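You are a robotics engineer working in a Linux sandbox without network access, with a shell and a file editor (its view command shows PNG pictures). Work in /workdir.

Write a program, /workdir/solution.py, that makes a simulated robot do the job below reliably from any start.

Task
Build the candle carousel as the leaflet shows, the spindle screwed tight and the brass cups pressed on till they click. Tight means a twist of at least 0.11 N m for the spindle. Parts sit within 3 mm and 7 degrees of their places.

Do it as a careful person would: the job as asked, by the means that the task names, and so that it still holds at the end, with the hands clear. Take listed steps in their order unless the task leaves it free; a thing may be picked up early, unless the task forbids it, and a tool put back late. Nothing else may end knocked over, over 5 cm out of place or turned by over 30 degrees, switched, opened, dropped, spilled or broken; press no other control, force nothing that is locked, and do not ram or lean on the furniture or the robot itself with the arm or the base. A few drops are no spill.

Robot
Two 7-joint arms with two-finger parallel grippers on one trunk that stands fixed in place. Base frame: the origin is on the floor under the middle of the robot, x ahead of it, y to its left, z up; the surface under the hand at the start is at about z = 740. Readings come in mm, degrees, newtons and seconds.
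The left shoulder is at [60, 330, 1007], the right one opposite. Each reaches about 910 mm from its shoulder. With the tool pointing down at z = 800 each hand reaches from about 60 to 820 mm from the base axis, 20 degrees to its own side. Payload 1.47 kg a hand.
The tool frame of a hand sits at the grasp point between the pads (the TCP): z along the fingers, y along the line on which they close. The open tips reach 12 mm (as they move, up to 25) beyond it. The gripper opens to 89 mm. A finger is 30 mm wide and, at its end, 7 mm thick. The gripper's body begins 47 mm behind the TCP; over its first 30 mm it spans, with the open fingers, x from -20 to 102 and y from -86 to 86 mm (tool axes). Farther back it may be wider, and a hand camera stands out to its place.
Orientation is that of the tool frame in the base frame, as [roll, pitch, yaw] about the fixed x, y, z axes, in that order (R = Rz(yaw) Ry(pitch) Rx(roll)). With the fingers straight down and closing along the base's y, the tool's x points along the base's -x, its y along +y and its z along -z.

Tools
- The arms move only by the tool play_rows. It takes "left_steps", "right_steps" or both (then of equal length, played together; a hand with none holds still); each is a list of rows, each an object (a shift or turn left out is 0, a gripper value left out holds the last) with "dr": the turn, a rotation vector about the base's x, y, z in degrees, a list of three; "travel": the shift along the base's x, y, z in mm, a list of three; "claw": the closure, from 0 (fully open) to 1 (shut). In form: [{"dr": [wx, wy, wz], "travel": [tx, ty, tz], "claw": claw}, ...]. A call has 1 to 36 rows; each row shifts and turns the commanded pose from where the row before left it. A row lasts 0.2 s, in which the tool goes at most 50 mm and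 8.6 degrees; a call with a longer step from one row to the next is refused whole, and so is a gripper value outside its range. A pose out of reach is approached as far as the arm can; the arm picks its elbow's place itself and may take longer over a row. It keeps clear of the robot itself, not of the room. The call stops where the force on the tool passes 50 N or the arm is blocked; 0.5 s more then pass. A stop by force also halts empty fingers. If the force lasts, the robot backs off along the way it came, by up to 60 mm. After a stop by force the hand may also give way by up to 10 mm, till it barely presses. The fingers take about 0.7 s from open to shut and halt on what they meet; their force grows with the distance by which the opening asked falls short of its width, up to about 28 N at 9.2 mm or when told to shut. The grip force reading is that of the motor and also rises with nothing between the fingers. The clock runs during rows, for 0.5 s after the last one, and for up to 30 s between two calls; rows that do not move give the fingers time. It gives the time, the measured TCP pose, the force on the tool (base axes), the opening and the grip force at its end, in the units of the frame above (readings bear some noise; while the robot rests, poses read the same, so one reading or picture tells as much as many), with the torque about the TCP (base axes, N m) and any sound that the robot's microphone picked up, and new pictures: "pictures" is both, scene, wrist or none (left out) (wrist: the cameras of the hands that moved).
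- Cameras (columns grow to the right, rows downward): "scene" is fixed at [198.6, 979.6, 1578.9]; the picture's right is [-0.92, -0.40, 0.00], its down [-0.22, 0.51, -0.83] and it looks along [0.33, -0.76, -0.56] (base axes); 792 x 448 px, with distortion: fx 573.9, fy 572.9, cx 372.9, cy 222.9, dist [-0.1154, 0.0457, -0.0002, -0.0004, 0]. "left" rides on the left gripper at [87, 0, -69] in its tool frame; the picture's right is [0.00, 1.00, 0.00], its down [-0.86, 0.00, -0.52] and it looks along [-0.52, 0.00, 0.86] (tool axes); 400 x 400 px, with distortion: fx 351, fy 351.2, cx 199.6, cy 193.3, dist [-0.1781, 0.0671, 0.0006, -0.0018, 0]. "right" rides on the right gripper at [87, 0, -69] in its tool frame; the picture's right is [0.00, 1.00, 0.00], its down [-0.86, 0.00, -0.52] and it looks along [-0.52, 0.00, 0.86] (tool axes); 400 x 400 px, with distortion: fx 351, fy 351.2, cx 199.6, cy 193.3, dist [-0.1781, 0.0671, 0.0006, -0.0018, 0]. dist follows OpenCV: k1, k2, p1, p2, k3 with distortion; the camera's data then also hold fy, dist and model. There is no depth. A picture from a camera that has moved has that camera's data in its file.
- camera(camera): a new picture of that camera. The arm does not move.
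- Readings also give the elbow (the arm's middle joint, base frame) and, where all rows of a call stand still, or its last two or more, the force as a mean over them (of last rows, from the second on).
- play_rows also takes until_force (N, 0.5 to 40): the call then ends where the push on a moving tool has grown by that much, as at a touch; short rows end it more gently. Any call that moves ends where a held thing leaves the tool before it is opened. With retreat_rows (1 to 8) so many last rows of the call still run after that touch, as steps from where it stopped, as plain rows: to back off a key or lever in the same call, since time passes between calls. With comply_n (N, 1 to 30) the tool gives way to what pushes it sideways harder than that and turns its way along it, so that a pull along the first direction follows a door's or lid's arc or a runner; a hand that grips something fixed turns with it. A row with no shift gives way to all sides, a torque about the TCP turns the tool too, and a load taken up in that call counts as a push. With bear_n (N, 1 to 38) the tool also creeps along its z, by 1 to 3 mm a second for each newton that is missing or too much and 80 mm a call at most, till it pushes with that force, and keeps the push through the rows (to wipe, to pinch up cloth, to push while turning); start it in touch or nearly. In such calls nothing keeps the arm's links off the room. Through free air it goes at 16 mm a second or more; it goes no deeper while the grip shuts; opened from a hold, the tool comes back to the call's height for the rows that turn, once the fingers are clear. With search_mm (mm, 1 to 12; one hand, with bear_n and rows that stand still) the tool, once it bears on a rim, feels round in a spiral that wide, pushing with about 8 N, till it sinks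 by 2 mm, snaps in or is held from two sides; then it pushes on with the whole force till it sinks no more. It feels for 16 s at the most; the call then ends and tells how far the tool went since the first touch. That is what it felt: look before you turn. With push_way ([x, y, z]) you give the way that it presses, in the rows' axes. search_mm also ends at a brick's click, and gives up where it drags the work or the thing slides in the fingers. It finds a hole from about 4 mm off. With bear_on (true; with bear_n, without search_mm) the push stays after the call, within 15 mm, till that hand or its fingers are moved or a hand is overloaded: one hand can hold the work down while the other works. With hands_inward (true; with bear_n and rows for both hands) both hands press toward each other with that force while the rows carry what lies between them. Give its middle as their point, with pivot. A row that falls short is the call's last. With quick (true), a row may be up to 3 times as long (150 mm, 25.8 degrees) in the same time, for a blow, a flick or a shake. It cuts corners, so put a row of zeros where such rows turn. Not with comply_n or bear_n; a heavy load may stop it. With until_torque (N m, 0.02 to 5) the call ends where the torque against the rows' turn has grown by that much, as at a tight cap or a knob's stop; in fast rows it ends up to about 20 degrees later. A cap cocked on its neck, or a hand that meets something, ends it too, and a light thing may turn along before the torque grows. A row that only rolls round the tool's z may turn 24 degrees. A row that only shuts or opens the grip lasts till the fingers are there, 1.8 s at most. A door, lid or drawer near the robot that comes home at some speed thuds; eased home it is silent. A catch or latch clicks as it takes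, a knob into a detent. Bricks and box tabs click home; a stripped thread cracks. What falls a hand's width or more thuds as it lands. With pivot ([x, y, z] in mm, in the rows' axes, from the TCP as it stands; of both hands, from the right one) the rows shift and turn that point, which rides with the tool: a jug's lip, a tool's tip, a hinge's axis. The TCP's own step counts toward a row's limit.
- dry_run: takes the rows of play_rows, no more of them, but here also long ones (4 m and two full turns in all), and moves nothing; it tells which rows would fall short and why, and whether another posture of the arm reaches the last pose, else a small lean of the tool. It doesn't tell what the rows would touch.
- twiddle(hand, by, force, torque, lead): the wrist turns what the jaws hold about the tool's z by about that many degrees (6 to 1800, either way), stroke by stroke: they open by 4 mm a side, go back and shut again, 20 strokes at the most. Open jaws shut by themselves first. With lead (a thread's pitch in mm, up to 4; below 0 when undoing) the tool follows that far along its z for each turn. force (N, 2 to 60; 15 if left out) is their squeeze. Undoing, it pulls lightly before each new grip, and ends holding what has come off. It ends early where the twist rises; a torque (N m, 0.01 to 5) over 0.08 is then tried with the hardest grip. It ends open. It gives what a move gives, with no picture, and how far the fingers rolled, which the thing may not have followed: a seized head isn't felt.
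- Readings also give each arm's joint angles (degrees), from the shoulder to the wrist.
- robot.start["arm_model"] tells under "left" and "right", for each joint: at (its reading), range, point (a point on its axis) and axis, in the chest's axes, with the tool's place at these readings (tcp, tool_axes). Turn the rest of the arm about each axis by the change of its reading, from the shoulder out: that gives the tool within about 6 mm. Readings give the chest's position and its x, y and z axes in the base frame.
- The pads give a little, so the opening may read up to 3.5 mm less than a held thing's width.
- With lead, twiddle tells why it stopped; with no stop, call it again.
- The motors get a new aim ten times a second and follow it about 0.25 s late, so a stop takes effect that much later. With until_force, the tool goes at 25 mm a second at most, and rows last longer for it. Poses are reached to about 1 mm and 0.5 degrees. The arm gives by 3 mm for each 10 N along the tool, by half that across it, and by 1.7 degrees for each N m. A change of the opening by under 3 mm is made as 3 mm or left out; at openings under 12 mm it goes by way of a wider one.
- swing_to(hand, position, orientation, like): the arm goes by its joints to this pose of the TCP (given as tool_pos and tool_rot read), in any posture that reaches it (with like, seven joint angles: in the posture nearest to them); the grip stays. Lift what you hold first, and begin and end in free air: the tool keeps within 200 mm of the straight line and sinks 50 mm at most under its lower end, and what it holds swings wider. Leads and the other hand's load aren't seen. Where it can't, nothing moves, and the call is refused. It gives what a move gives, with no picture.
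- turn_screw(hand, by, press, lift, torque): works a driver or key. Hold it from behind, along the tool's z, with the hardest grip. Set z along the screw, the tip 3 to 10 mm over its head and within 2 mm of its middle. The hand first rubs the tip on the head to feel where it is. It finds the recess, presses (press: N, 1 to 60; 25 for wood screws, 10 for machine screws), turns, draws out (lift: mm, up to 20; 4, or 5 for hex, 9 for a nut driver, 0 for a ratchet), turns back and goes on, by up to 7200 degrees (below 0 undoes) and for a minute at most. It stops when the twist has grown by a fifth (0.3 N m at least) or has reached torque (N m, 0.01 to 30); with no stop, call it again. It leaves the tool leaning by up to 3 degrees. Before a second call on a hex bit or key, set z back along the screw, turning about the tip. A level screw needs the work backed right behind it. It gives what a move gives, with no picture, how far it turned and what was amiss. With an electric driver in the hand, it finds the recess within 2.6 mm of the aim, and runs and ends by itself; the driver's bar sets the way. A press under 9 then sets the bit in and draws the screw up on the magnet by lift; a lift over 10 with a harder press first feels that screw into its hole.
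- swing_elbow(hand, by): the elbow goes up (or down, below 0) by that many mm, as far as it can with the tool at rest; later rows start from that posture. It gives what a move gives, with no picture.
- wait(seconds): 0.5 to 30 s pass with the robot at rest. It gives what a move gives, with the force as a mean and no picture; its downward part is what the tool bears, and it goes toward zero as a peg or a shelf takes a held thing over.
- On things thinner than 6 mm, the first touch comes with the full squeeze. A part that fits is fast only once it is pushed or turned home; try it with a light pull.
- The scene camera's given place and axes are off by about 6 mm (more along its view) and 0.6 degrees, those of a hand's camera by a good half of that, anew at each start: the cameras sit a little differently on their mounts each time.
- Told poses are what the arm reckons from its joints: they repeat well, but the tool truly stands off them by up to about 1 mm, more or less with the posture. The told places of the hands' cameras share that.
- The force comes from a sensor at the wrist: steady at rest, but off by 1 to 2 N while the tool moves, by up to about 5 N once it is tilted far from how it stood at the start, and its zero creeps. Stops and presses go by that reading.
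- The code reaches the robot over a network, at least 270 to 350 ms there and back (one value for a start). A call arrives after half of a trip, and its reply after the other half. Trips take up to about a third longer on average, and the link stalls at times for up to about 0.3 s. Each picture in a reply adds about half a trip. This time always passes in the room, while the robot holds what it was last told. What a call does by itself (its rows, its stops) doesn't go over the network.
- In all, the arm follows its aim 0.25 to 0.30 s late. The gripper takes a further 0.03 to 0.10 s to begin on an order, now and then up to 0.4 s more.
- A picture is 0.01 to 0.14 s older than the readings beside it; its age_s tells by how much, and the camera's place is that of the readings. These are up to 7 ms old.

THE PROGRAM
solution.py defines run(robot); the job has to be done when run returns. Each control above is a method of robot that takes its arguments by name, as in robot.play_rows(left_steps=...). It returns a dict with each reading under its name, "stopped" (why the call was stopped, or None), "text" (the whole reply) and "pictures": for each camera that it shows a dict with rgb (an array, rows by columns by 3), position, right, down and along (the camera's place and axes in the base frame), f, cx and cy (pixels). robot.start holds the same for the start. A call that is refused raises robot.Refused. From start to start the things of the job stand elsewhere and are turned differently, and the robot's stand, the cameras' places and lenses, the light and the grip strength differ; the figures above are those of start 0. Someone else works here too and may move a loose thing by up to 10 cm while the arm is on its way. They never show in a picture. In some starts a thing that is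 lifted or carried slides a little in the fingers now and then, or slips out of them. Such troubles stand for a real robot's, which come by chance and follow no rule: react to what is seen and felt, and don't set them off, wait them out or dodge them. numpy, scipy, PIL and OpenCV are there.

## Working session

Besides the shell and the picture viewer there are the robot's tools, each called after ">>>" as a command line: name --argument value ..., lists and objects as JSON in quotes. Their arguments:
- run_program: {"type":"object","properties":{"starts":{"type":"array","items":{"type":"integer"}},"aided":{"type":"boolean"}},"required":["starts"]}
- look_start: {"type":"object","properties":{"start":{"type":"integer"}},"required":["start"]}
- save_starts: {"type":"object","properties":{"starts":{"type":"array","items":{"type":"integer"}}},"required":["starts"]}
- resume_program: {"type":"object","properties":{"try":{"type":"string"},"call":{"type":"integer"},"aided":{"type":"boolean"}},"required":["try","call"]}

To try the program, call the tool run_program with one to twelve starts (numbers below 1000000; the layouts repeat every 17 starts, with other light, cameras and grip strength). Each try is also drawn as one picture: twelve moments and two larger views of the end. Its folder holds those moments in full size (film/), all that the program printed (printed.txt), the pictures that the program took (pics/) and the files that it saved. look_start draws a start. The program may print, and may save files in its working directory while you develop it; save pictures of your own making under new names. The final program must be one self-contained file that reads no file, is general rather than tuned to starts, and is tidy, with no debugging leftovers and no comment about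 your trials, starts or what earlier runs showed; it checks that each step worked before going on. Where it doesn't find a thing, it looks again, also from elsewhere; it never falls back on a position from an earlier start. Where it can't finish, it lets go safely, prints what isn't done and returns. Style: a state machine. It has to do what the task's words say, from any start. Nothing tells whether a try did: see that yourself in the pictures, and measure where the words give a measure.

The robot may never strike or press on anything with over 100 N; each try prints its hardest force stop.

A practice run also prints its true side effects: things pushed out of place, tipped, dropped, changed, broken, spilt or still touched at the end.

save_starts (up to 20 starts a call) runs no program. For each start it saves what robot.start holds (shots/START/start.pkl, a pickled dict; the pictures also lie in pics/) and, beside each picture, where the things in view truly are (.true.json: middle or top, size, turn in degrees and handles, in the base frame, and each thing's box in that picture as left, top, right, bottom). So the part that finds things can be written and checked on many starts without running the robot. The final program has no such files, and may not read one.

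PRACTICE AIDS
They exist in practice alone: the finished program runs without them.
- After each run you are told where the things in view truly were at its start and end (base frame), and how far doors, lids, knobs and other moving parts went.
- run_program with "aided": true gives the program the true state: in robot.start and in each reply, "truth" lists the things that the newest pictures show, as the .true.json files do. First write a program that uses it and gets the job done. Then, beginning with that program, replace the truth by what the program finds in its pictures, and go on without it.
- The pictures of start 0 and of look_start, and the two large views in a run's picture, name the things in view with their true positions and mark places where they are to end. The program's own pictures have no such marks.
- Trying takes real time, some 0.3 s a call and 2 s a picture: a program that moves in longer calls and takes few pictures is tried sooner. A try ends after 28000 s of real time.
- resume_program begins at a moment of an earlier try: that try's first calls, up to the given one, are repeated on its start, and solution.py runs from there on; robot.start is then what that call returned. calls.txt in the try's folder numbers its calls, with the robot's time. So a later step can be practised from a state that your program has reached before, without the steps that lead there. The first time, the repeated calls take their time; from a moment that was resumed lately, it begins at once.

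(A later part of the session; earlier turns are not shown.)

>>> run_program --starts '[34,35,36,37,38,39,46,47,48,49]' --aided true

```text
start 34: the program ran to its end; ended at 2204 s after 1084 calls; force stops 0; side effects: none; picture: runs/022_start34/film.png
truly, at the start (base frame, mm): carousel base middle [587.0, 17.0, 756.0], turned -89.0 degrees; beeswax candle middle [610.0, 295.0, 777.0], turned -90.0 degrees; beeswax candle middle [610.0, 245.0, 777.0], turned -90.0 degrees; beeswax candle middle [610.0, 195.0, 777.0], turned -90.0 degrees; rotor hub middle [476.0, -268.0, 772.0], turned -162.0 degrees; rotor vane middle [412.0, 49.0, 750.0], turned 97.0 degrees; rotor vane middle [418.0, -67.0, 750.0], turned 106.0 degrees; rotor vane middle [591.0, -139.0, 750.0], turned -179.0 degrees; rotor vane middle [576.0, -381.0, 750.0], turned 108.0 degrees; rotor vane middle [783.0, -261.0, 763.0], turned -164.0 degrees; rotor vane middle [698.0, -320.0, 767.0], turned -180.0 degrees; candle cup middle [498.0, -165.0, 752.0], turned -30.0 degrees; candle cup middle [659.0, 269.0, 752.0], turned -128.0 degrees; candle cup middle [728.0, 274.0, 752.0], turned 19.0 degrees; spindle middle [704.0, 254.0, 754.0], turned 98.0 degrees; wick pin middle [691.0, 441.0, 823.0], turned -90.0 degrees
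truly, at the end (base frame, mm): carousel base middle [370.0, 211.0, 756.0], turned -93.0 degrees; beeswax candle middle [345.0, 260.0, 804.0], turned 70.0 degrees; beeswax candle middle [340.0, 165.0, 804.0], turned 165.0 degrees; beeswax candle middle [425.0, 208.0, 804.0], turned -87.0 degrees; rotor hub middle [370.0, 212.0, 962.0], turned -120.0 degrees; rotor vane middle [439.0, 211.0, 978.0], turned 0.0 degrees; rotor vane middle [405.0, 271.0, 978.0], turned 60.0 degrees; rotor vane middle [404.0, 152.0, 978.0], turned -60.0 degrees; rotor vane middle [301.0, 212.0, 978.0], turned 180.0 degrees; candle cup middle [345.0, 260.0, 774.0], turned 114.0 degrees; candle cup middle [340.0, 165.0, 774.0], turned 42.0 degrees; candle cup middle [425.0, 209.0, 774.0], turned -95.0 degrees; spindle middle [370.0, 211.0, 857.0], turned -161.0 degrees; wick pin middle [691.0, 441.0, 823.0], turned -90.0 degrees; wick pin middle [691.0, 480.0, 823.0], turned -90.0 degrees; wick pin middle [691.0, 519.0, 823.0], turned -90.0 degrees
bring: the spindle has slipped out of the fingers
hand_over: the spindle has slipped out of the fingers
bring: the cup has slipped out of the fingers
bring: the candle has slipped out of the fingers
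aim: the cup doesn't show below the candle
bring: the hub has slipped out of the fingers
The carousel is built.

start 35: the program ran to its end; ended at 2305 s after 1089 calls; force stops 0; side effects: none; picture: runs/022_start35/film.png
truly, at the start (base frame, mm): carousel base middle [597.0, 7.0, 756.0], turned -89.0 degrees; beeswax candle middle [610.0, 295.0, 777.0], turned -90.0 degrees; beeswax candle middle [610.0, 245.0, 777.0], turned -90.0 degrees; beeswax candle middle [610.0, 195.0, 777.0], turned -90.0 degrees; rotor hub middle [391.0, 59.0, 772.0], turned 180.0 degrees; rotor vane middle [410.0, -44.0, 750.0], turned 109.0 degrees; rotor vane middle [887.0, -256.0, 750.0], turned -89.0 degrees; rotor vane middle [695.0, -367.0, 750.0], turned 142.0 degrees; rotor vane middle [524.0, -387.0, 750.0], turned -111.0 degrees; rotor vane middle [679.0, -194.0, 749.0], turned -121.0 degrees; rotor vane middle [475.0, -169.0, 750.0], turned -151.0 degrees; candle cup middle [727.0, 33.0, 752.0], turned 139.0 degrees; candle cup middle [488.0, 154.0, 752.0], turned 100.0 degrees; candle cup middle [554.0, 226.0, 752.0], turned -140.0 degrees; spindle middle [722.0, 177.0, 754.0], turned -50.0 degrees
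truly, at the end (base frame, mm): carousel base middle [383.0, 204.0, 756.0], turned -52.0 degrees; rotor hub middle [382.0, 204.0, 962.0], turned 95.0 degrees; rotor vane middle [386.0, 136.0, 978.0], turned -85.0 degrees; rotor vane middle [324.0, 165.0, 975.0], turned -146.0 degrees; rotor vane middle [443.0, 175.0, 981.0], turned -25.0 degrees; rotor vane middle [375.0, 273.0, 977.0], turned 95.0 degrees; rotor vane middle [319.0, 234.0, 975.0], turned 155.0 degrees; rotor vane middle [438.0, 244.0, 981.0], turned 35.0 degrees; candle cup middle [426.0, 238.0, 774.0], turned 146.0 degrees; spindle middle [383.0, 204.0, 857.0], turned 156.0 degrees; spacer middle [500.0, 505.0, 750.0], turned -90.0 degrees; spacer middle [500.0, 575.0, 750.0], turned -90.0 degrees; wick pin middle [691.0, 441.0, 823.0], turned -90.0 degrees; thumb nut middle [580.0, 505.0, 748.0], turned 90.0 degrees; wick pin middle [691.0, 480.0, 823.0], turned -90.0 degrees; wick pin middle [691.0, 519.0, 823.0], turned -90.0 degrees
bring: the spindle has slipped out of the fingers
bring: the cup has slipped out of the fingers
bring: the candle has slipped out of the fingers
bring: the hub has slipped out of the fingers
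The carousel is built.

start 36: the program ran to its end; ended at 2085 s after 1049 calls; force stops 0; side effects: none; picture: runs/022_start36/film.png
truly, at the start (base frame, mm): carousel base middle [623.0, -38.0, 756.0], turned -91.0 degrees; beeswax candle middle [660.0, 195.0, 777.0], turned -90.0 degrees; beeswax candle middle [660.0, 145.0, 777.0], turned -90.0 degrees; beeswax candle middle [660.0, 95.0, 777.0], turned -90.0 degrees; rotor hub middle [607.0, -302.0, 772.0], turned 164.0 degrees; rotor vane middle [748.0, -170.0, 767.0], turned -180.0 degrees; rotor vane middle [508.0, -138.0, 750.0], turned 61.0 degrees; rotor vane middle [731.0, -293.0, 750.0], turned 84.0 degrees; rotor vane middle [885.0, -340.0, 750.0], turned 3.0 degrees; rotor vane middle [597.0, -443.0, 750.0], turned 178.0 degrees; rotor vane middle [738.0, -426.0, 750.0], turned 59.0 degrees; candle cup middle [727.0, 130.0, 752.0], turned 141.0 degrees; candle cup middle [485.0, 199.0, 752.0], turned 13.0 degrees; candle cup middle [485.0, 81.0, 752.0], turned 34.0 degrees; spindle middle [769.0, -92.0, 754.0], turned -106.0 degrees; pouring plate middle [555.0, 700.0, 758.0], turned -90.0 degrees
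truly, at the end (base frame, mm): carousel base middle [366.0, 99.0, 756.0], turned 36.0 degrees; beeswax candle middle [343.0, 49.0, 804.0], turned 56.0 degrees; beeswax candle middle [334.0, 143.0, 804.0], turned 56.0 degrees; rotor hub middle [366.0, 100.0, 962.0], turned -142.0 degrees; rotor vane middle [356.0, 169.0, 975.0], turned 98.0 degrees; rotor vane middle [430.0, 75.0, 980.0], turned -22.0 degrees; rotor vane middle [311.0, 57.0, 978.0], turned -142.0 degrees; rotor vane middle [301.0, 126.0, 975.0], turned 159.0 degrees; rotor vane middle [420.0, 143.0, 977.0], turned 38.0 degrees; rotor vane middle [375.0, 32.0, 981.0], turned -82.0 degrees; candle cup middle [334.0, 143.0, 774.0], turned 68.0 degrees; candle cup middle [421.0, 104.0, 774.0], turned 0.0 degrees; candle cup middle [344.0, 48.0, 774.0], turned -5.0 degrees; spacer middle [550.0, 405.0, 750.0], turned -90.0 degrees; spacer middle [550.0, 475.0, 750.0], turned -90.0 degrees; thumb nut middle [630.0, 405.0, 748.0], turned 90.0 degrees
bring: the spindle has slipped out of the fingers
bring: the cup has slipped out of the fingers
bring: the candle has slipped out of the fingers
bring: the hub has slipped out of the fingers
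The carousel is built.

start 37: the program ran to its end; ended at 1822 s after 783 calls; force stops 0; side effects: none; picture: runs/022_start37/film.png
truly, at the start (base frame, mm): carousel base middle [596.0, 54.0, 756.0], turned -84.0 degrees; beeswax candle middle [610.0, 295.0, 777.0], turned -90.0 degrees; beeswax candle middle [610.0, 245.0, 777.0], turned -90.0 degrees; beeswax candle middle [610.0, 195.0, 777.0], turned -90.0 degrees; rotor hub middle [507.0, -150.0, 772.0], turned 42.0 degrees; rotor vane middle [767.0, -52.0, 750.0], turned -92.0 degrees; rotor vane middle [696.0, 247.0, 750.0], turned 63.0 degrees; rotor vane middle [632.0, -139.0, 750.0], turned -147.0 degrees; rotor vane middle [680.0, -271.0, 750.0], turned 52.0 degrees; rotor vane middle [591.0, -302.0, 750.0], turned -45.0 degrees; rotor vane middle [858.0, -365.0, 750.0], turned 16.0 degrees; candle cup middle [731.0, 361.0, 752.0], turned 55.0 degrees; candle cup middle [503.0, 221.0, 752.0], turned -152.0 degrees; candle cup middle [575.0, 409.0, 752.0], turned -101.0 degrees; spindle middle [359.0, 178.0, 754.0], turned 21.0 degrees; wick pin middle [691.0, 441.0, 823.0], turned -90.0 degrees
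truly, at the end (base frame, mm): carousel base middle [448.0, 47.0, 756.0], turned 52.0 degrees; beeswax candle middle [499.0, 68.0, 804.0], turned 170.0 degrees; beeswax candle middle [405.0, 81.0, 804.0], turned -121.0 degrees; beeswax candle middle [440.0, -7.0, 804.0], turned -74.0 degrees; rotor hub middle [583.0, -76.0, 771.0], turned 141.0 degrees; rotor vane middle [767.0, -52.0, 750.0], turned -92.0 degrees; rotor vane middle [696.0, 247.0, 750.0], turned 63.0 degrees; rotor vane middle [674.0, -147.0, 749.0], turned -138.0 degrees; rotor vane middle [680.0, -271.0, 750.0], turned 52.0 degrees; rotor vane middle [591.0, -302.0, 750.0], turned -45.0 degrees; rotor vane middle [858.0, -365.0, 750.0], turned 16.0 degrees; candle cup middle [440.0, -7.0, 774.0], turned 60.0 degrees; candle cup middle [499.0, 68.0, 774.0], turned -135.0 degrees; candle cup middle [405.0, 81.0, 774.0], turned -164.0 degrees; spindle middle [448.0, 47.0, 857.0], turned 70.0 degrees; spacer middle [500.0, 505.0, 750.0], turned -90.0 degrees
bring: the spindle has slipped out of the fingers
bring: the cup has slipped out of the fingers
bring: the candle has slipped out of the fingers
bring: the hub has slipped out of the fingers
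pick: the left hand shut to 29 mm on a width of 34 mm
pick: the right hand shut to 29 mm on a width of 34 mm
pick: the right hand shut to 29 mm on a width of 34 mm
pick: the left hand shut to 28 mm on a width of 34 mm
pick: the left hand shut to 28 mm on a width of 34 mm
pick: the left hand shut to 29 mm on a width of 34 mm
Not done: 1 hub(s) not mounted, 6 vane(s) not mounted

start 38: the program ran to its end; ended at 2119 s after 1053 calls; force stops 0; side effects: none; picture: runs/022_start38/film.png
truly, at the start (base frame, mm): carousel base middle [474.0, 55.0, 756.0], turned -179.0 degrees; beeswax candle middle [610.0, 295.0, 777.0], turned -90.0 degrees; beeswax candle middle [610.0, 245.0, 777.0], turned -90.0 degrees; beeswax candle middle [610.0, 195.0, 777.0], turned -90.0 degrees; rotor hub middle [398.0, -203.0, 772.0], turned -104.0 degrees; rotor vane middle [497.0, -108.0, 750.0], turned -145.0 degrees; rotor vane middle [702.0, -42.0, 750.0], turned 18.0 degrees; rotor vane middle [548.0, -209.0, 750.0], turned -5.0 degrees; rotor vane middle [586.0, -356.0, 750.0], turned 112.0 degrees; rotor vane middle [679.0, -288.0, 750.0], turned 54.0 degrees; rotor vane middle [816.0, -217.0, 750.0], turned -106.0 degrees; candle cup middle [539.0, 415.0, 752.0], turned -125.0 degrees; candle cup middle [647.0, 92.0, 752.0], turned 108.0 degrees; candle cup middle [787.0, 353.0, 752.0], turned -54.0 degrees; spindle middle [711.0, 226.0, 754.0], turned 58.0 degrees; wick pin middle [691.0, 441.0, 823.0], turned -90.0 degrees
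truly, at the end (base frame, mm): carousel base middle [401.0, 120.0, 756.0], turned 123.0 degrees; beeswax candle middle [399.0, 175.0, 804.0], turned 102.0 degrees; beeswax candle middle [450.0, 94.0, 804.0], turned 11.0 degrees; beeswax candle middle [354.0, 90.0, 804.0], turned -60.0 degrees; rotor hub middle [401.0, 120.0, 962.0], turned -108.0 degrees; rotor vane middle [421.0, 186.0, 978.0], turned 72.0 degrees; rotor vane middle [447.0, 69.0, 978.0], turned -48.0 degrees; rotor vane middle [333.0, 105.0, 978.0], turned -168.0 degrees; rotor vane middle [354.0, 171.0, 978.0], turned 132.0 degrees; rotor vane middle [468.0, 135.0, 978.0], turned 12.0 degrees; rotor vane middle [379.0, 55.0, 978.0], turned -108.0 degrees; candle cup middle [354.0, 90.0, 774.0], turned -112.0 degrees; candle cup middle [450.0, 95.0, 774.0], turned 49.0 degrees; candle cup middle [398.0, 175.0, 774.0], turned 138.0 degrees; spindle middle [401.0, 120.0, 857.0], turned -177.0 degrees; spacer middle [500.0, 505.0, 750.0], turned -90.0 degrees
pick: the spindle has slipped out of the fingers
bring: the spindle has slipped out of the fingers
bring: the cup has slipped out of the fingers
bring: the candle has slipped out of the fingers
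bring: the hub has slipped out of the fingers
The carousel is built.

start 39: the program ran to its end; ended at 2270 s after 1152 calls; force stops 0; side effects: none; picture: runs/022_start39/film.png
truly, at the start (base frame, mm): carousel base middle [399.0, -34.0, 756.0], turned 15.0 degrees; beeswax candle middle [610.0, 295.0, 777.0], turned -90.0 degrees; beeswax candle middle [610.0, 245.0, 777.0], turned -90.0 degrees; beeswax candle middle [610.0, 195.0, 777.0], turned -90.0 degrees; rotor hub middle [439.0, -241.0, 772.0], turned 65.0 degrees; rotor vane middle [725.0, -37.0, 750.0], turned -17.0 degrees; rotor vane middle [810.0, -305.0, 750.0], turned -63.0 degrees; rotor vane middle [568.0, -4.0, 750.0], turned -161.0 degrees; rotor vane middle [698.0, -220.0, 767.0], turned -180.0 degrees; rotor vane middle [698.0, -270.0, 767.0], turned -180.0 degrees; rotor vane middle [608.0, -374.0, 750.0], turned -99.0 degrees; candle cup middle [657.0, 184.0, 752.0], turned 9.0 degrees; candle cup middle [313.0, 275.0, 752.0], turned 132.0 degrees; candle cup middle [733.0, 135.0, 752.0], turned 133.0 degrees; spindle middle [611.0, 378.0, 754.0], turned 124.0 degrees
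truly, at the end (base frame, mm): carousel base middle [388.0, 121.0, 756.0], turned -126.0 degrees; beeswax candle middle [394.0, 177.0, 804.0], turned 107.0 degrees; beeswax candle middle [337.0, 99.0, 804.0], turned 7.0 degrees; beeswax candle middle [432.0, 89.0, 804.0], turned 8.0 degrees; rotor hub middle [387.0, 122.0, 962.0], turned -34.0 degrees; rotor vane middle [330.0, 162.0, 975.0], turned 145.0 degrees; rotor vane middle [324.0, 93.0, 977.0], turned -154.0 degrees; rotor vane middle [381.0, 54.0, 980.0], turned -94.0 degrees; rotor vane middle [448.0, 153.0, 979.0], turned 26.0 degrees; candle cup middle [432.0, 89.0, 774.0], turned -53.0 degrees; candle cup middle [394.0, 176.0, 774.0], turned 29.0 degrees; candle cup middle [337.0, 99.0, 774.0], turned -160.0 degrees; spindle middle [388.0, 121.0, 857.0], turned 123.0 degrees; spacer middle [500.0, 505.0, 750.0], turned -90.0 degrees; spacer middle [500.0, 575.0, 750.0], turned -90.0 degrees; wick pin middle [691.0, 441.0, 823.0], turned -90.0 degrees
bring: the spindle has slipped out of the fingers
bring: the cup has slipped out of the fingers
bring: the cup has slipped out of the fingers
bring: the candle has slipped out of the fingers
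bring: the hub has slipped out of the fingers
The carousel is built.

start 46: the program ran to its end; ended at 2302 s after 1104 calls; force stops 0; side effects: none; picture: runs/022_start46/film.png
truly, at the start (base frame, mm): carousel base middle [527.0, 6.0, 756.0], turned -171.0 degrees; beeswax candle middle [660.0, 245.0, 777.0], turned -90.0 degrees; beeswax candle middle [660.0, 195.0, 777.0], turned -90.0 degrees; beeswax candle middle [660.0, 145.0, 777.0], turned -90.0 degrees; rotor hub middle [529.0, -182.0, 772.0], turned 17.0 degrees; rotor vane middle [671.0, -82.0, 750.0], turned -120.0 degrees; rotor vane middle [748.0, -170.0, 767.0], turned -180.0 degrees; rotor vane middle [748.0, -220.0, 767.0], turned -180.0 degrees; rotor vane middle [787.0, -323.0, 760.0], turned 15.0 degrees; rotor vane middle [652.0, -268.0, 750.0], turned 144.0 degrees; rotor vane middle [592.0, -396.0, 750.0], turned -105.0 degrees; candle cup middle [750.0, 99.0, 752.0], turned 154.0 degrees; candle cup middle [564.0, 266.0, 752.0], turned -131.0 degrees; candle cup middle [680.0, 49.0, 752.0], turned -94.0 degrees; spindle middle [759.0, -34.0, 754.0], turned 156.0 degrees; wick pin middle [741.0, 391.0, 823.0], turned -90.0 degrees
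truly, at the end (base frame, mm): carousel base middle [410.0, 79.0, 756.0], turned 85.0 degrees; beeswax candle middle [355.0, 83.0, 804.0], turned -19.0 degrees; beeswax candle middle [433.0, 29.0, 804.0], turned -25.0 degrees; beeswax candle middle [442.0, 124.0, 804.0], turned -140.0 degrees; rotor hub middle [409.0, 80.0, 962.0], turned 74.0 degrees; rotor vane middle [457.0, 31.0, 981.0], turned -46.0 degrees; rotor vane middle [342.0, 64.0, 977.0], turned -166.0 degrees; rotor vane middle [390.0, 14.0, 980.0], turned -106.0 degrees; rotor vane middle [361.0, 130.0, 974.0], turned 134.0 degrees; rotor vane middle [428.0, 147.0, 975.0], turned 74.0 degrees; rotor vane middle [476.0, 97.0, 979.0], turned 14.0 degrees; candle cup middle [355.0, 83.0, 774.0], turned -164.0 degrees; candle cup middle [433.0, 29.0, 774.0], turned 53.0 degrees; candle cup middle [441.0, 124.0, 774.0], turned -9.0 degrees; spindle middle [410.0, 79.0, 857.0], turned -42.0 degrees; spacer middle [550.0, 455.0, 750.0], turned -90.0 degrees
bring: the spindle has slipped out of the fingers
hand_over: the spindle has slipped out of the fingers
pick: the left hand shut to 0 mm on a width of 23 mm
bring: the cup has slipped out of the fingers
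bring: the candle has slipped out of the fingers
bring: the hub has slipped out of the fingers
The carousel is built.

start 47: the program ran to its end; ended at 2216 s after 1098 calls; force stops 0; side effects: none; picture: runs/022_start47/film.png
truly, at the start (base frame, mm): carousel base middle [601.0, -28.0, 756.0], turned -86.0 degrees; beeswax candle middle [610.0, 245.0, 777.0], turned -90.0 degrees; beeswax candle middle [610.0, 195.0, 777.0], turned -90.0 degrees; beeswax candle middle [610.0, 145.0, 777.0], turned -90.0 degrees; rotor hub middle [435.0, -236.0, 772.0], turned 79.0 degrees; rotor vane middle [593.0, -194.0, 750.0], turned 64.0 degrees; rotor vane middle [677.0, -290.0, 750.0], turned -96.0 degrees; rotor vane middle [735.0, 13.0, 750.0], turned -136.0 degrees; rotor vane middle [848.0, -307.0, 750.0], turned -44.0 degrees; rotor vane middle [676.0, -420.0, 750.0], turned 44.0 degrees; rotor vane middle [452.0, -351.0, 750.0], turned 49.0 degrees; candle cup middle [470.0, 89.0, 752.0], turned -174.0 degrees; candle cup middle [668.0, 114.0, 752.0], turned -116.0 degrees; candle cup middle [511.0, 171.0, 752.0], turned 175.0 degrees; spindle middle [681.0, 254.0, 754.0], turned -111.0 degrees; wick pin middle [691.0, 391.0, 823.0], turned -90.0 degrees
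truly, at the end (base frame, mm): carousel base middle [386.0, -51.0, 756.0], turned -126.0 degrees; beeswax candle middle [430.0, -84.0, 804.0], turned 10.0 degrees; beeswax candle middle [335.0, -73.0, 804.0], turned -28.0 degrees; beeswax candle middle [392.0, 4.0, 804.0], turned 167.0 degrees; rotor hub middle [386.0, -50.0, 962.0], turned 163.0 degrees; rotor vane middle [336.0, -98.0, 978.0], turned -137.0 degrees; rotor vane middle [402.0, -117.0, 978.0], turned -77.0 degrees; rotor vane middle [370.0, 17.0, 978.0], turned 103.0 degrees; rotor vane middle [320.0, -31.0, 978.0], turned 163.0 degrees; rotor vane middle [436.0, -3.0, 978.0], turned 43.0 degrees; rotor vane middle [452.0, -70.0, 978.0], turned -17.0 degrees; candle cup middle [392.0, 4.0, 774.0], turned 160.0 degrees; candle cup middle [430.0, -83.0, 774.0], turned -32.0 degrees; candle cup middle [335.0, -73.0, 774.0], turned -77.0 degrees; spindle middle [386.0, -51.0, 857.0], turned 1.0 degrees; spacer middle [500.0, 455.0, 750.0], turned -90.0 degrees
pick: the right hand met something on its way in
bring: the spindle has slipped out of the fingers
bring: the cup has slipped out of the fingers
bring: the candle has slipped out of the fingers
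bring: the hub has slipped out of the fingers
The carousel is built.

start 48: the program ran to its end; ended at 1325 s after 576 calls; force stops 0; side effects: none; picture: runs/022_start48/film.png
truly, at the start (base frame, mm): carousel base middle [648.0, -83.0, 756.0], turned 14.0 degrees; beeswax candle middle [610.0, 195.0, 777.0], turned -90.0 degrees; beeswax candle middle [610.0, 145.0, 777.0], turned -90.0 degrees; beeswax candle middle [610.0, 95.0, 777.0], turned -90.0 degrees; rotor hub middle [417.0, -190.0, 772.0], turned -116.0 degrees; rotor vane middle [611.0, -248.0, 750.0], turned 54.0 degrees; rotor vane middle [484.0, -327.0, 750.0], turned -144.0 degrees; rotor vane middle [799.0, -368.0, 750.0], turned -104.0 degrees; rotor vane middle [737.0, -526.0, 750.0], turned -62.0 degrees; rotor vane middle [697.0, -290.0, 750.0], turned 75.0 degrees; rotor vane middle [698.0, -420.0, 767.0], turned -180.0 degrees; candle cup middle [674.0, 160.0, 752.0], turned 161.0 degrees; candle cup middle [530.0, 278.0, 752.0], turned 11.0 degrees; candle cup middle [486.0, 53.0, 752.0], turned -176.0 degrees; spindle middle [682.0, 70.0, 754.0], turned 33.0 degrees; wick pin middle [691.0, 341.0, 823.0], turned -90.0 degrees
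truly, at the end (base frame, mm): carousel base middle [371.0, 134.0, 756.0], turned -130.0 degrees; beeswax candle middle [610.0, 195.0, 777.0], turned -90.0 degrees; beeswax candle middle [610.0, 145.0, 777.0], turned -90.0 degrees; beeswax candle middle [610.0, 95.0, 777.0], turned -90.0 degrees; rotor hub middle [417.0, -190.0, 772.0], turned -116.0 degrees; rotor vane middle [611.0, -248.0, 750.0], turned 54.0 degrees; rotor vane middle [484.0, -327.0, 750.0], turned -144.0 degrees; rotor vane middle [799.0, -368.0, 750.0], turned -104.0 degrees; rotor vane middle [737.0, -526.0, 750.0], turned -62.0 degrees; rotor vane middle [697.0, -290.0, 750.0], turned 75.0 degrees; rotor vane middle [698.0, -420.0, 767.0], turned -180.0 degrees; candle cup middle [674.0, 169.0, 752.0], turned 139.0 degrees; candle cup middle [413.0, 99.0, 774.0], turned 78.0 degrees; spindle middle [371.0, 134.0, 857.0], turned -92.0 degrees; spacer middle [500.0, 405.0, 750.0], turned -90.0 degrees; spacer middle [500.0, 475.0, 750.0], turned -90.0 degrees
bring: the spindle has slipped out of the fingers
bring: the cup has slipped out of the fingers
bring: the cup has slipped out of the fingers
bring: the cup has slipped out of the fingers
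bring: no free way for the right arm
inspect: no camera gets a view of the place
inspect: no camera gets a view of the place
inspect: no camera gets a view of the place
inspect: no camera gets a view of the place
inspect: no camera gets a view of the place
inspect: no camera gets a view of the place
inspect: no camera gets a view of the place
inspect: no camera gets a view of the place
inspect: no camera gets a view of the place
inspect: no camera gets a view of the place
inspect: no camera gets a view of the place
inspect: no camera gets a view of the place
inspect: no camera gets a view of the place
inspect: no camera gets a view of the place
inspect: no camera gets a view of the place
inspect: no camera gets a view of the place
inspect: no camera gets a view of the place
inspect: no camera gets a view of the place
Not done: 3 candle(s) not mounted, 1 hub(s) not mounted, 6 vane(s) not mounted, 1 cup(s) not mounted

start 49: the program ran to its end; ended at 2342 s after 1165 calls; force stops 0; side effects: none; picture: runs/022_start49/film.png
truly, at the start (base frame, mm): carousel base middle [604.0, 60.0, 756.0], turned -94.0 degrees; beeswax candle middle [610.0, 295.0, 777.0], turned -90.0 degrees; beeswax candle middle [610.0, 245.0, 777.0], turned -90.0 degrees; beeswax candle middle [610.0, 195.0, 777.0], turned -90.0 degrees; rotor hub middle [421.0, -77.0, 772.0], turned 84.0 degrees; rotor vane middle [690.0, -140.0, 749.0], turned -100.0 degrees; rotor vane middle [564.0, -166.0, 750.0], turned 64.0 degrees; rotor vane middle [847.0, -223.0, 750.0], turned -25.0 degrees; rotor vane middle [786.0, -409.0, 750.0], turned -131.0 degrees; rotor vane middle [463.0, -189.0, 750.0], turned 155.0 degrees; rotor vane middle [684.0, -270.0, 750.0],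 turned 55.0 degrees; candle cup middle [554.0, 391.0, 752.0], turned -55.0 degrees; candle cup middle [540.0, 290.0, 752.0], turned 129.0 degrees; candle cup middle [449.0, 328.0, 752.0], turned 110.0 degrees; spindle middle [697.0, 324.0, 754.0], turned -119.0 degrees; wick pin middle [691.0, 441.0, 823.0], turned -90.0 degrees
truly, at the end (base frame, mm): carousel base middle [402.0, 110.0, 756.0], turned -81.0 degrees; beeswax candle middle [457.0, 118.0, 804.0], turned 163.0 degrees; rotor hub middle [402.0, 110.0, 962.0], turned 31.0 degrees; rotor vane middle [342.0, 144.0, 977.0], turned 151.0 degrees; rotor vane middle [403.0, 41.0, 978.0], turned -89.0 degrees; rotor vane middle [462.0, 77.0, 978.0], turned -29.0 degrees; rotor vane middle [343.0, 75.0, 978.0], turned -150.0 degrees; rotor vane middle [461.0, 146.0, 978.0], turned 31.0 degrees; rotor vane middle [401.0, 179.0, 977.0], turned 91.0 degrees; candle cup middle [457.0, 118.0, 774.0], turned -45.0 degrees; spindle middle [402.0, 110.0, 857.0], turned -57.0 degrees; spacer middle [500.0, 505.0, 750.0], turned -90.0 degrees; wick pin middle [691.0, 441.0, 823.0], turned -90.0 degrees; thumb nut middle [580.0, 505.0, 748.0], turned 90.0 degrees; wick pin middle [691.0, 480.0, 823.0], turned -90.0 degrees; wick pin middle [691.0, 519.0, 823.0], turned -90.0 degrees
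bring: the spindle has slipped out of the fingers
recover: the left hand falls short of its aim
bring: the cup has slipped out of the fingers
bring: the candle has slipped out of the fingers
bring: the hub has slipped out of the fingers
pick: the right hand shut to 29 mm on a width of 34 mm
pick: the right hand shut to 29 mm on a width of 34 mm
pick: the right hand shut to 30 mm on a width of 34 mm
The carousel is built.
```

```bash
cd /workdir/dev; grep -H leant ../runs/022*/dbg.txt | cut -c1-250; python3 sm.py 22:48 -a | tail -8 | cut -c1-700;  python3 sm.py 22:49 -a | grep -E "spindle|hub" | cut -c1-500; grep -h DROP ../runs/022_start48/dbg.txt
```

```text
 cup:L222 P226 (l g5 c9.71) b <thud> !!Trouble: the cup has slipped out of the fingers!! R I243 
 cup:L248 survey252 
 cup:L271 P277 (l g5 c10.2) b !!Trouble: the cup has slipped out of the fingers!! R I289 
 cup:L296 P301 (l g5 c14.2) b A316 .. M331 t0.92 <snap> 
 cup:L343 
 cup:L350 P356 (l g31 c51.4) b H367 b A386 . M400 t1.62 <snap> 
 cup:L410 P418 (l g7 c16.8) b !!Trouble: the cup has slipped out of the fingers!! R I433 
 cup:L442 P449 (r g5 c24.7) b !!NoWay: no free way for the right arm!! R I464 !!Trouble: no camera gets a view of the place!! R I470 !!Trouble: no camera gets a view of the place!! R I476 !!Trouble: no camera gets a view of the place!! R I482 !!Trouble: no camera gets a view of the place!! R I488 !!Trouble: no camera gets a view of the place!! R I494 !!Trouble: no camera gets a view of the place!! R I500 !!Trouble: no camera gets a view of the place!! R I506 !!Trouble: no camera gets a view of the place!! R I512 !!Trouble: no camera gets a view of the place!! R I518 !!Trouble: no camera gets a view of the place!! R I524 !!Trouble: no camera gets a view of the place!! R I530 !!Trouble: no cam
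 spindle:L83 P88 (l g2 c27.0) b <thud> !!Trouble: the spindle has slipped out of the fingers!! R !!Trouble: the left hand falls short of its aim!! R I109 
 spindle:L115 P119 (l g1 c29.6) b H128 b A154 .. M171 t5.35 CS178 screw_in184 tighten204 tws 0.01 (0.29 0.36) I217 
 hub:L588 P593 (r g0 c2.99) b <thud> !!Trouble: the hub has slipped out of the fingers!! R I608 
 hub:L616 
 hub:L622 P626 (r g11 c30.0) !!Trouble: the right hand shut to 29 mm on a width of 34 mm!! R I634 
 hub:L639 P646 (r g10 c29.6) !!Trouble: the right hand shut to 29 mm on a width of 34 mm!! R I655 
 hub:L660 P666 (r g12 c32.7) !!Trouble: the right hand shut to 30 mm on a width of 34 mm!! R I675 
 hub:L681 P687 tug687 
 hub:L696 P702 (r g11 c30.3) b H711 b A736 .. M754 t3.37 
DROP spindle [619.3 34.7 881.3] [0.81 0.44 -0.40]
DROP cup [441.8 69.2 885.2] [-0.04 -0.15 0.99]
```

```bash
cd /workdir/dev; tail -n 400 ../runs/022_start48/dbg.txt | grep -vE "refit|host|seated|^(left|right|chest|stops|  moved)" | grep -B32 -m1 "no free way" | cut -c1-190; ls ../runs/022_start48/ | grep state | tail -30 | tr '\n' ' '
```

```text
bring 10.5 [29.0 8.59 23.6 138.1 -29.3 59.2 -26.0] [0.09 0.49 -0.87]
TROUBLE Traceback (most recent call last):
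  File "solution.py", line 2459, in _logged
    try: reply = _call(self, control, **a)
                 ~~~~~^^^^^^^^^^^^^^^^^^^^
  File "solution.py", line 1137, in call
    raise Trouble(f"the {thing.kind.name} has slipped out of the fingers")
<run_path>.Trouble: the cup has slipped out of the fingers

== recover call 429 t 1046 real 1326 cpu 209 cup
== inspect call 433 t 1054 real 1329 cpu 209 cup
== choose call 442 t 1071 real 1346 cpu 211 cup
== locate call 442 t 1071 real 1346 cpu 211 cup
  search hub [662.9 185.9 755.0] 36 None
  search hub [681.0 159.9 755.0] 30 None
  search hub [540.2 180.8 755.0] 23 None
  search hub [557.3 102.9 755.0] 20 None
  search hub [567.7 69.6 755.0] 18 None
  search hub [620.0 48.5 755.0] 15 None
== pick call 449 t 1084 real 1360 cpu 214 cup
pick right 5 24.7 [44.1 77.8 -6.20 29.3 -7.52 57.4 -138.0] [0.34 0.03 -0.94]
  before 0.85 133 0.59 (2.94 3.04)
  in [1.62 -0.23 0.64] [-0.50 0.40 0.00]
  shut 22.9 23 28.3 [0.30 0.50 2.20]
  slide [0.00 0.00 0.00]
== bring call 462 t 1120 real 1387 cpu 221 cup
bring 11.4 [62.2 17.1 -2.03 131.5 -34.4 15.8 -120.0] [0.30 0.19 -0.94]
TROUBLE Traceback (most recent call last):
  File "solution.py", line 2472, in _logged_go
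    _go(self, hand, q, make_way)
    ~~~^^^^^^^^^^^^^^^^^^^^^^^^^
  File "solution.py", line 1290, in go
    raise NoWay(f"no free way for the {hand} arm")
state_0367_bring.pkl state_0367_hand_over.pkl state_0383_bring.pkl state_0386_aim.pkl state_0400_mount.pkl state_0410_locate.pkl state_0418_pick.pkl state_0428_bring.pkl state_0433_inspect.pkl state_0442_locate.pkl state_0449_pick.pkl state_0462_bring.pkl state_0464_inspect.pkl state_0470_inspect.pkl state_0476_inspect.pkl state_0482_inspect.pkl state_0488_inspect.pkl state_0494_inspect.pkl state_0500_inspect.pkl state_0506_inspect.pkl state_0512_inspect.pkl state_0518_inspect.pkl state_0524_inspect.pkl state_0530_inspect.pkl state_0536_inspect.pkl state_0542_inspect.pkl state_0548_inspect.pkl state_0554_inspect.pkl state_0560_inspect.pkl state_0566_inspect.pkl 
```

```bash
cd /workdir/dev; ls -la; wc -l m*.py; cat build.sh
```

```text
total 1076
drwxr-xr-x 2 agent agent   4096 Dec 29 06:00 .
drwxr-xr-x 8 agent agent   4096 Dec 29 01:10 ..
-rw-r--r-- 1 agent agent  44048 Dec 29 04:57 X.npy
-rwxr-xr-x 1 agent agent    690 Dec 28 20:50 build.sh
-rw-r--r-- 1 agent agent   2827 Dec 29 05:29 cov_candle.txt
-rw-r--r-- 1 agent agent   2697 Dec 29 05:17 cov_cup.txt
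-rw-r--r-- 1 agent agent   2539 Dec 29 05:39 cov_hub.txt
-rw-r--r-- 1 agent agent   2710 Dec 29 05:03 cov_spindle.txt
-rw-r--r-- 1 agent agent   6284 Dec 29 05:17 cov_vane.txt
-rw-r--r-- 1 agent agent   1821 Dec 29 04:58 cover.py
-rwxr-xr-x 1 agent agent    278 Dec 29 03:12 dd.sh
-rw-r--r-- 1 agent agent   5776 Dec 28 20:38 dims.py
-rw-r--r-- 1 agent agent   1542 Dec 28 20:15 e1.py
-rw-r--r-- 1 agent agent   1274 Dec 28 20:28 e2.py
-rw-r--r-- 1 agent agent    935 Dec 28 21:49 e3.py
-rw-r--r-- 1 agent agent   1010 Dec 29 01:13 e4.py
-rw-r--r-- 1 agent agent    311 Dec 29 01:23 ed.py
-rw-r--r-- 1 agent agent   2144 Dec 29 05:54 ev.py
-rw-r--r-- 1 agent agent   1443 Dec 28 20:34 f1.pkl
-rw-r--r-- 1 agent agent   1251 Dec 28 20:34 f1.py
-rw-r--r-- 1 agent agent   2065 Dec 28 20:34 f2.pkl
-rw-r--r-- 1 agent agent   1812 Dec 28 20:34 f2.py
-rw-r--r-- 1 agent agent   2061 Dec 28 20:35 f3.py
-rw-r--r-- 1 agent agent 127437 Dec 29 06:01 lib.py
-rw-r--r-- 1 agent agent   4520 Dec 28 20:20 lib0.py
-rw-r--r-- 1 agent agent   2418 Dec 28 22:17 m0_head.py
-rw-r--r-- 1 agent agent   3020 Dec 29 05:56 m1a_solid.py
-rw-r--r-- 1 agent agent  14590 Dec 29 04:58 m1b_parts.py
-rw-r--r-- 1 agent agent   8494 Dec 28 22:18 m2_view.py
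-rw-r--r-- 1 agent agent  14663 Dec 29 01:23 m2b_fit.py
-rw-r--r-- 1 agent agent  11442 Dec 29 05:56 m3_arm.py
-rw-r--r-- 1 agent agent  10110 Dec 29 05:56 m4_cell.py
-rw-r--r-- 1 agent agent  16495 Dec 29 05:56 m5_plan.py
-rw-r--r-- 1 agent agent  16993 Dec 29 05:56 m5b_eyes.py
-rw-r--r-- 1 agent agent  24425 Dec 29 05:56 m6_job.py
-rw-r--r-- 1 agent agent   3758 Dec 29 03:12 off.py
-rw-r--r-- 1 agent agent    144 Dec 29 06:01 reg.txt
-rw-r--r-- 1 agent agent    683 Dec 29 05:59 regress.py
-rw-r--r-- 1 agent agent   2157 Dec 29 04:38 sm.py
-rw-r--r-- 1 agent agent 124951 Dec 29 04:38 sol_020.py
-rw-r--r-- 1 agent agent 126440 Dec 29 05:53 sol_021.py
-rw-r--r-- 1 agent agent 310139 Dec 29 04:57 swings.pkl
-rw-r--r-- 1 agent agent   1167 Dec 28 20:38 t1.py
-rw-r--r-- 1 agent agent    468 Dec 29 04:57 t10.py
-rw-r--r-- 1 agent agent    592 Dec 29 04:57 t11.py
-rw-r--r-- 1 agent agent    604 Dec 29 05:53 t12.py
-rw-r--r-- 1 agent agent    970 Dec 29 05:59 t13.py
-rw-r--r-- 1 agent agent   1145 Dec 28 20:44 t2.py
-rw-r--r-- 1 agent agent    336 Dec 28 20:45 t3.py
-rw-r--r-- 1 agent agent    440 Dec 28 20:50 t4.py
-rw-r--r-- 1 agent agent    382 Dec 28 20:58 t5.py
-rw-r--r-- 1 agent agent    500 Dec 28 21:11 t6.py
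-rw-r--r-- 1 agent agent    790 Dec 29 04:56 t7.py
-rw-r--r-- 1 agent agent   1703 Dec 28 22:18 t8.py
-rw-r--r-- 1 agent agent    439 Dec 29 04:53 t9.py
-rw-r--r-- 1 agent agent   1863 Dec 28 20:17 tools.py
-rw-r--r-- 1 agent agent   1350 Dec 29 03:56 why.py
-rw-r--r-- 1 agent agent   2076 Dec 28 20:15 x_base.py
-rw-r--r-- 1 agent agent   4757 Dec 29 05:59 x_dev.py
-rw-r--r-- 1 agent agent    910 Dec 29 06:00 x_drop.py
-rw-r--r-- 1 agent agent   3157 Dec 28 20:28 x_kin.py
-rw-r--r-- 1 agent agent   2704 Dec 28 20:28 x_plan.py
-rw-r--r-- 1 agent agent     15 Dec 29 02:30 x_short.py
   104 m0_head.py
    64 m1a_solid.py
   266 m1b_parts.py
   157 m2_view.py
   269 m2b_fit.py
   204 m3_arm.py
   224 m4_cell.py
   297 m5_plan.py
   304 m5b_eyes.py
   490 m6_job.py
  2379 total
#!/bin/bash
# build.sh [final | resume-state-file] [extra.py]
cd /workdir/dev
python3 - "$@" <<'P'
import sys,re
parts=['m0_head','m1a_solid','m1b_parts','m2_view','m2b_fit','m3_arm','m4_cell','m5_plan','m5b_eyes','m6_job']
src='\n\n\n'.join(open(p+'.py').read().strip('\n') for p in parts)+'\n'
dev=src+'\n\n'+open('x_dev.py').read()
open('lib.py','w').write(dev+'\nOFFLINE = True\n')
a=sys.argv[1:]
if a and a[0]=='final': out=re.sub(r'(?m)^ *dbg(_state)?\(.*\n','',src)
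else:
    out=dev
    if a and a[0]!='-': out+='\nRESUME = %r\n'%a[0]
    if len(a)>1: out+=open(a[1]).read()
compile(out,'solution','exec')
open('../solution.py','w').write(out)
print(len(out.split('\n')),'lines')
P
```

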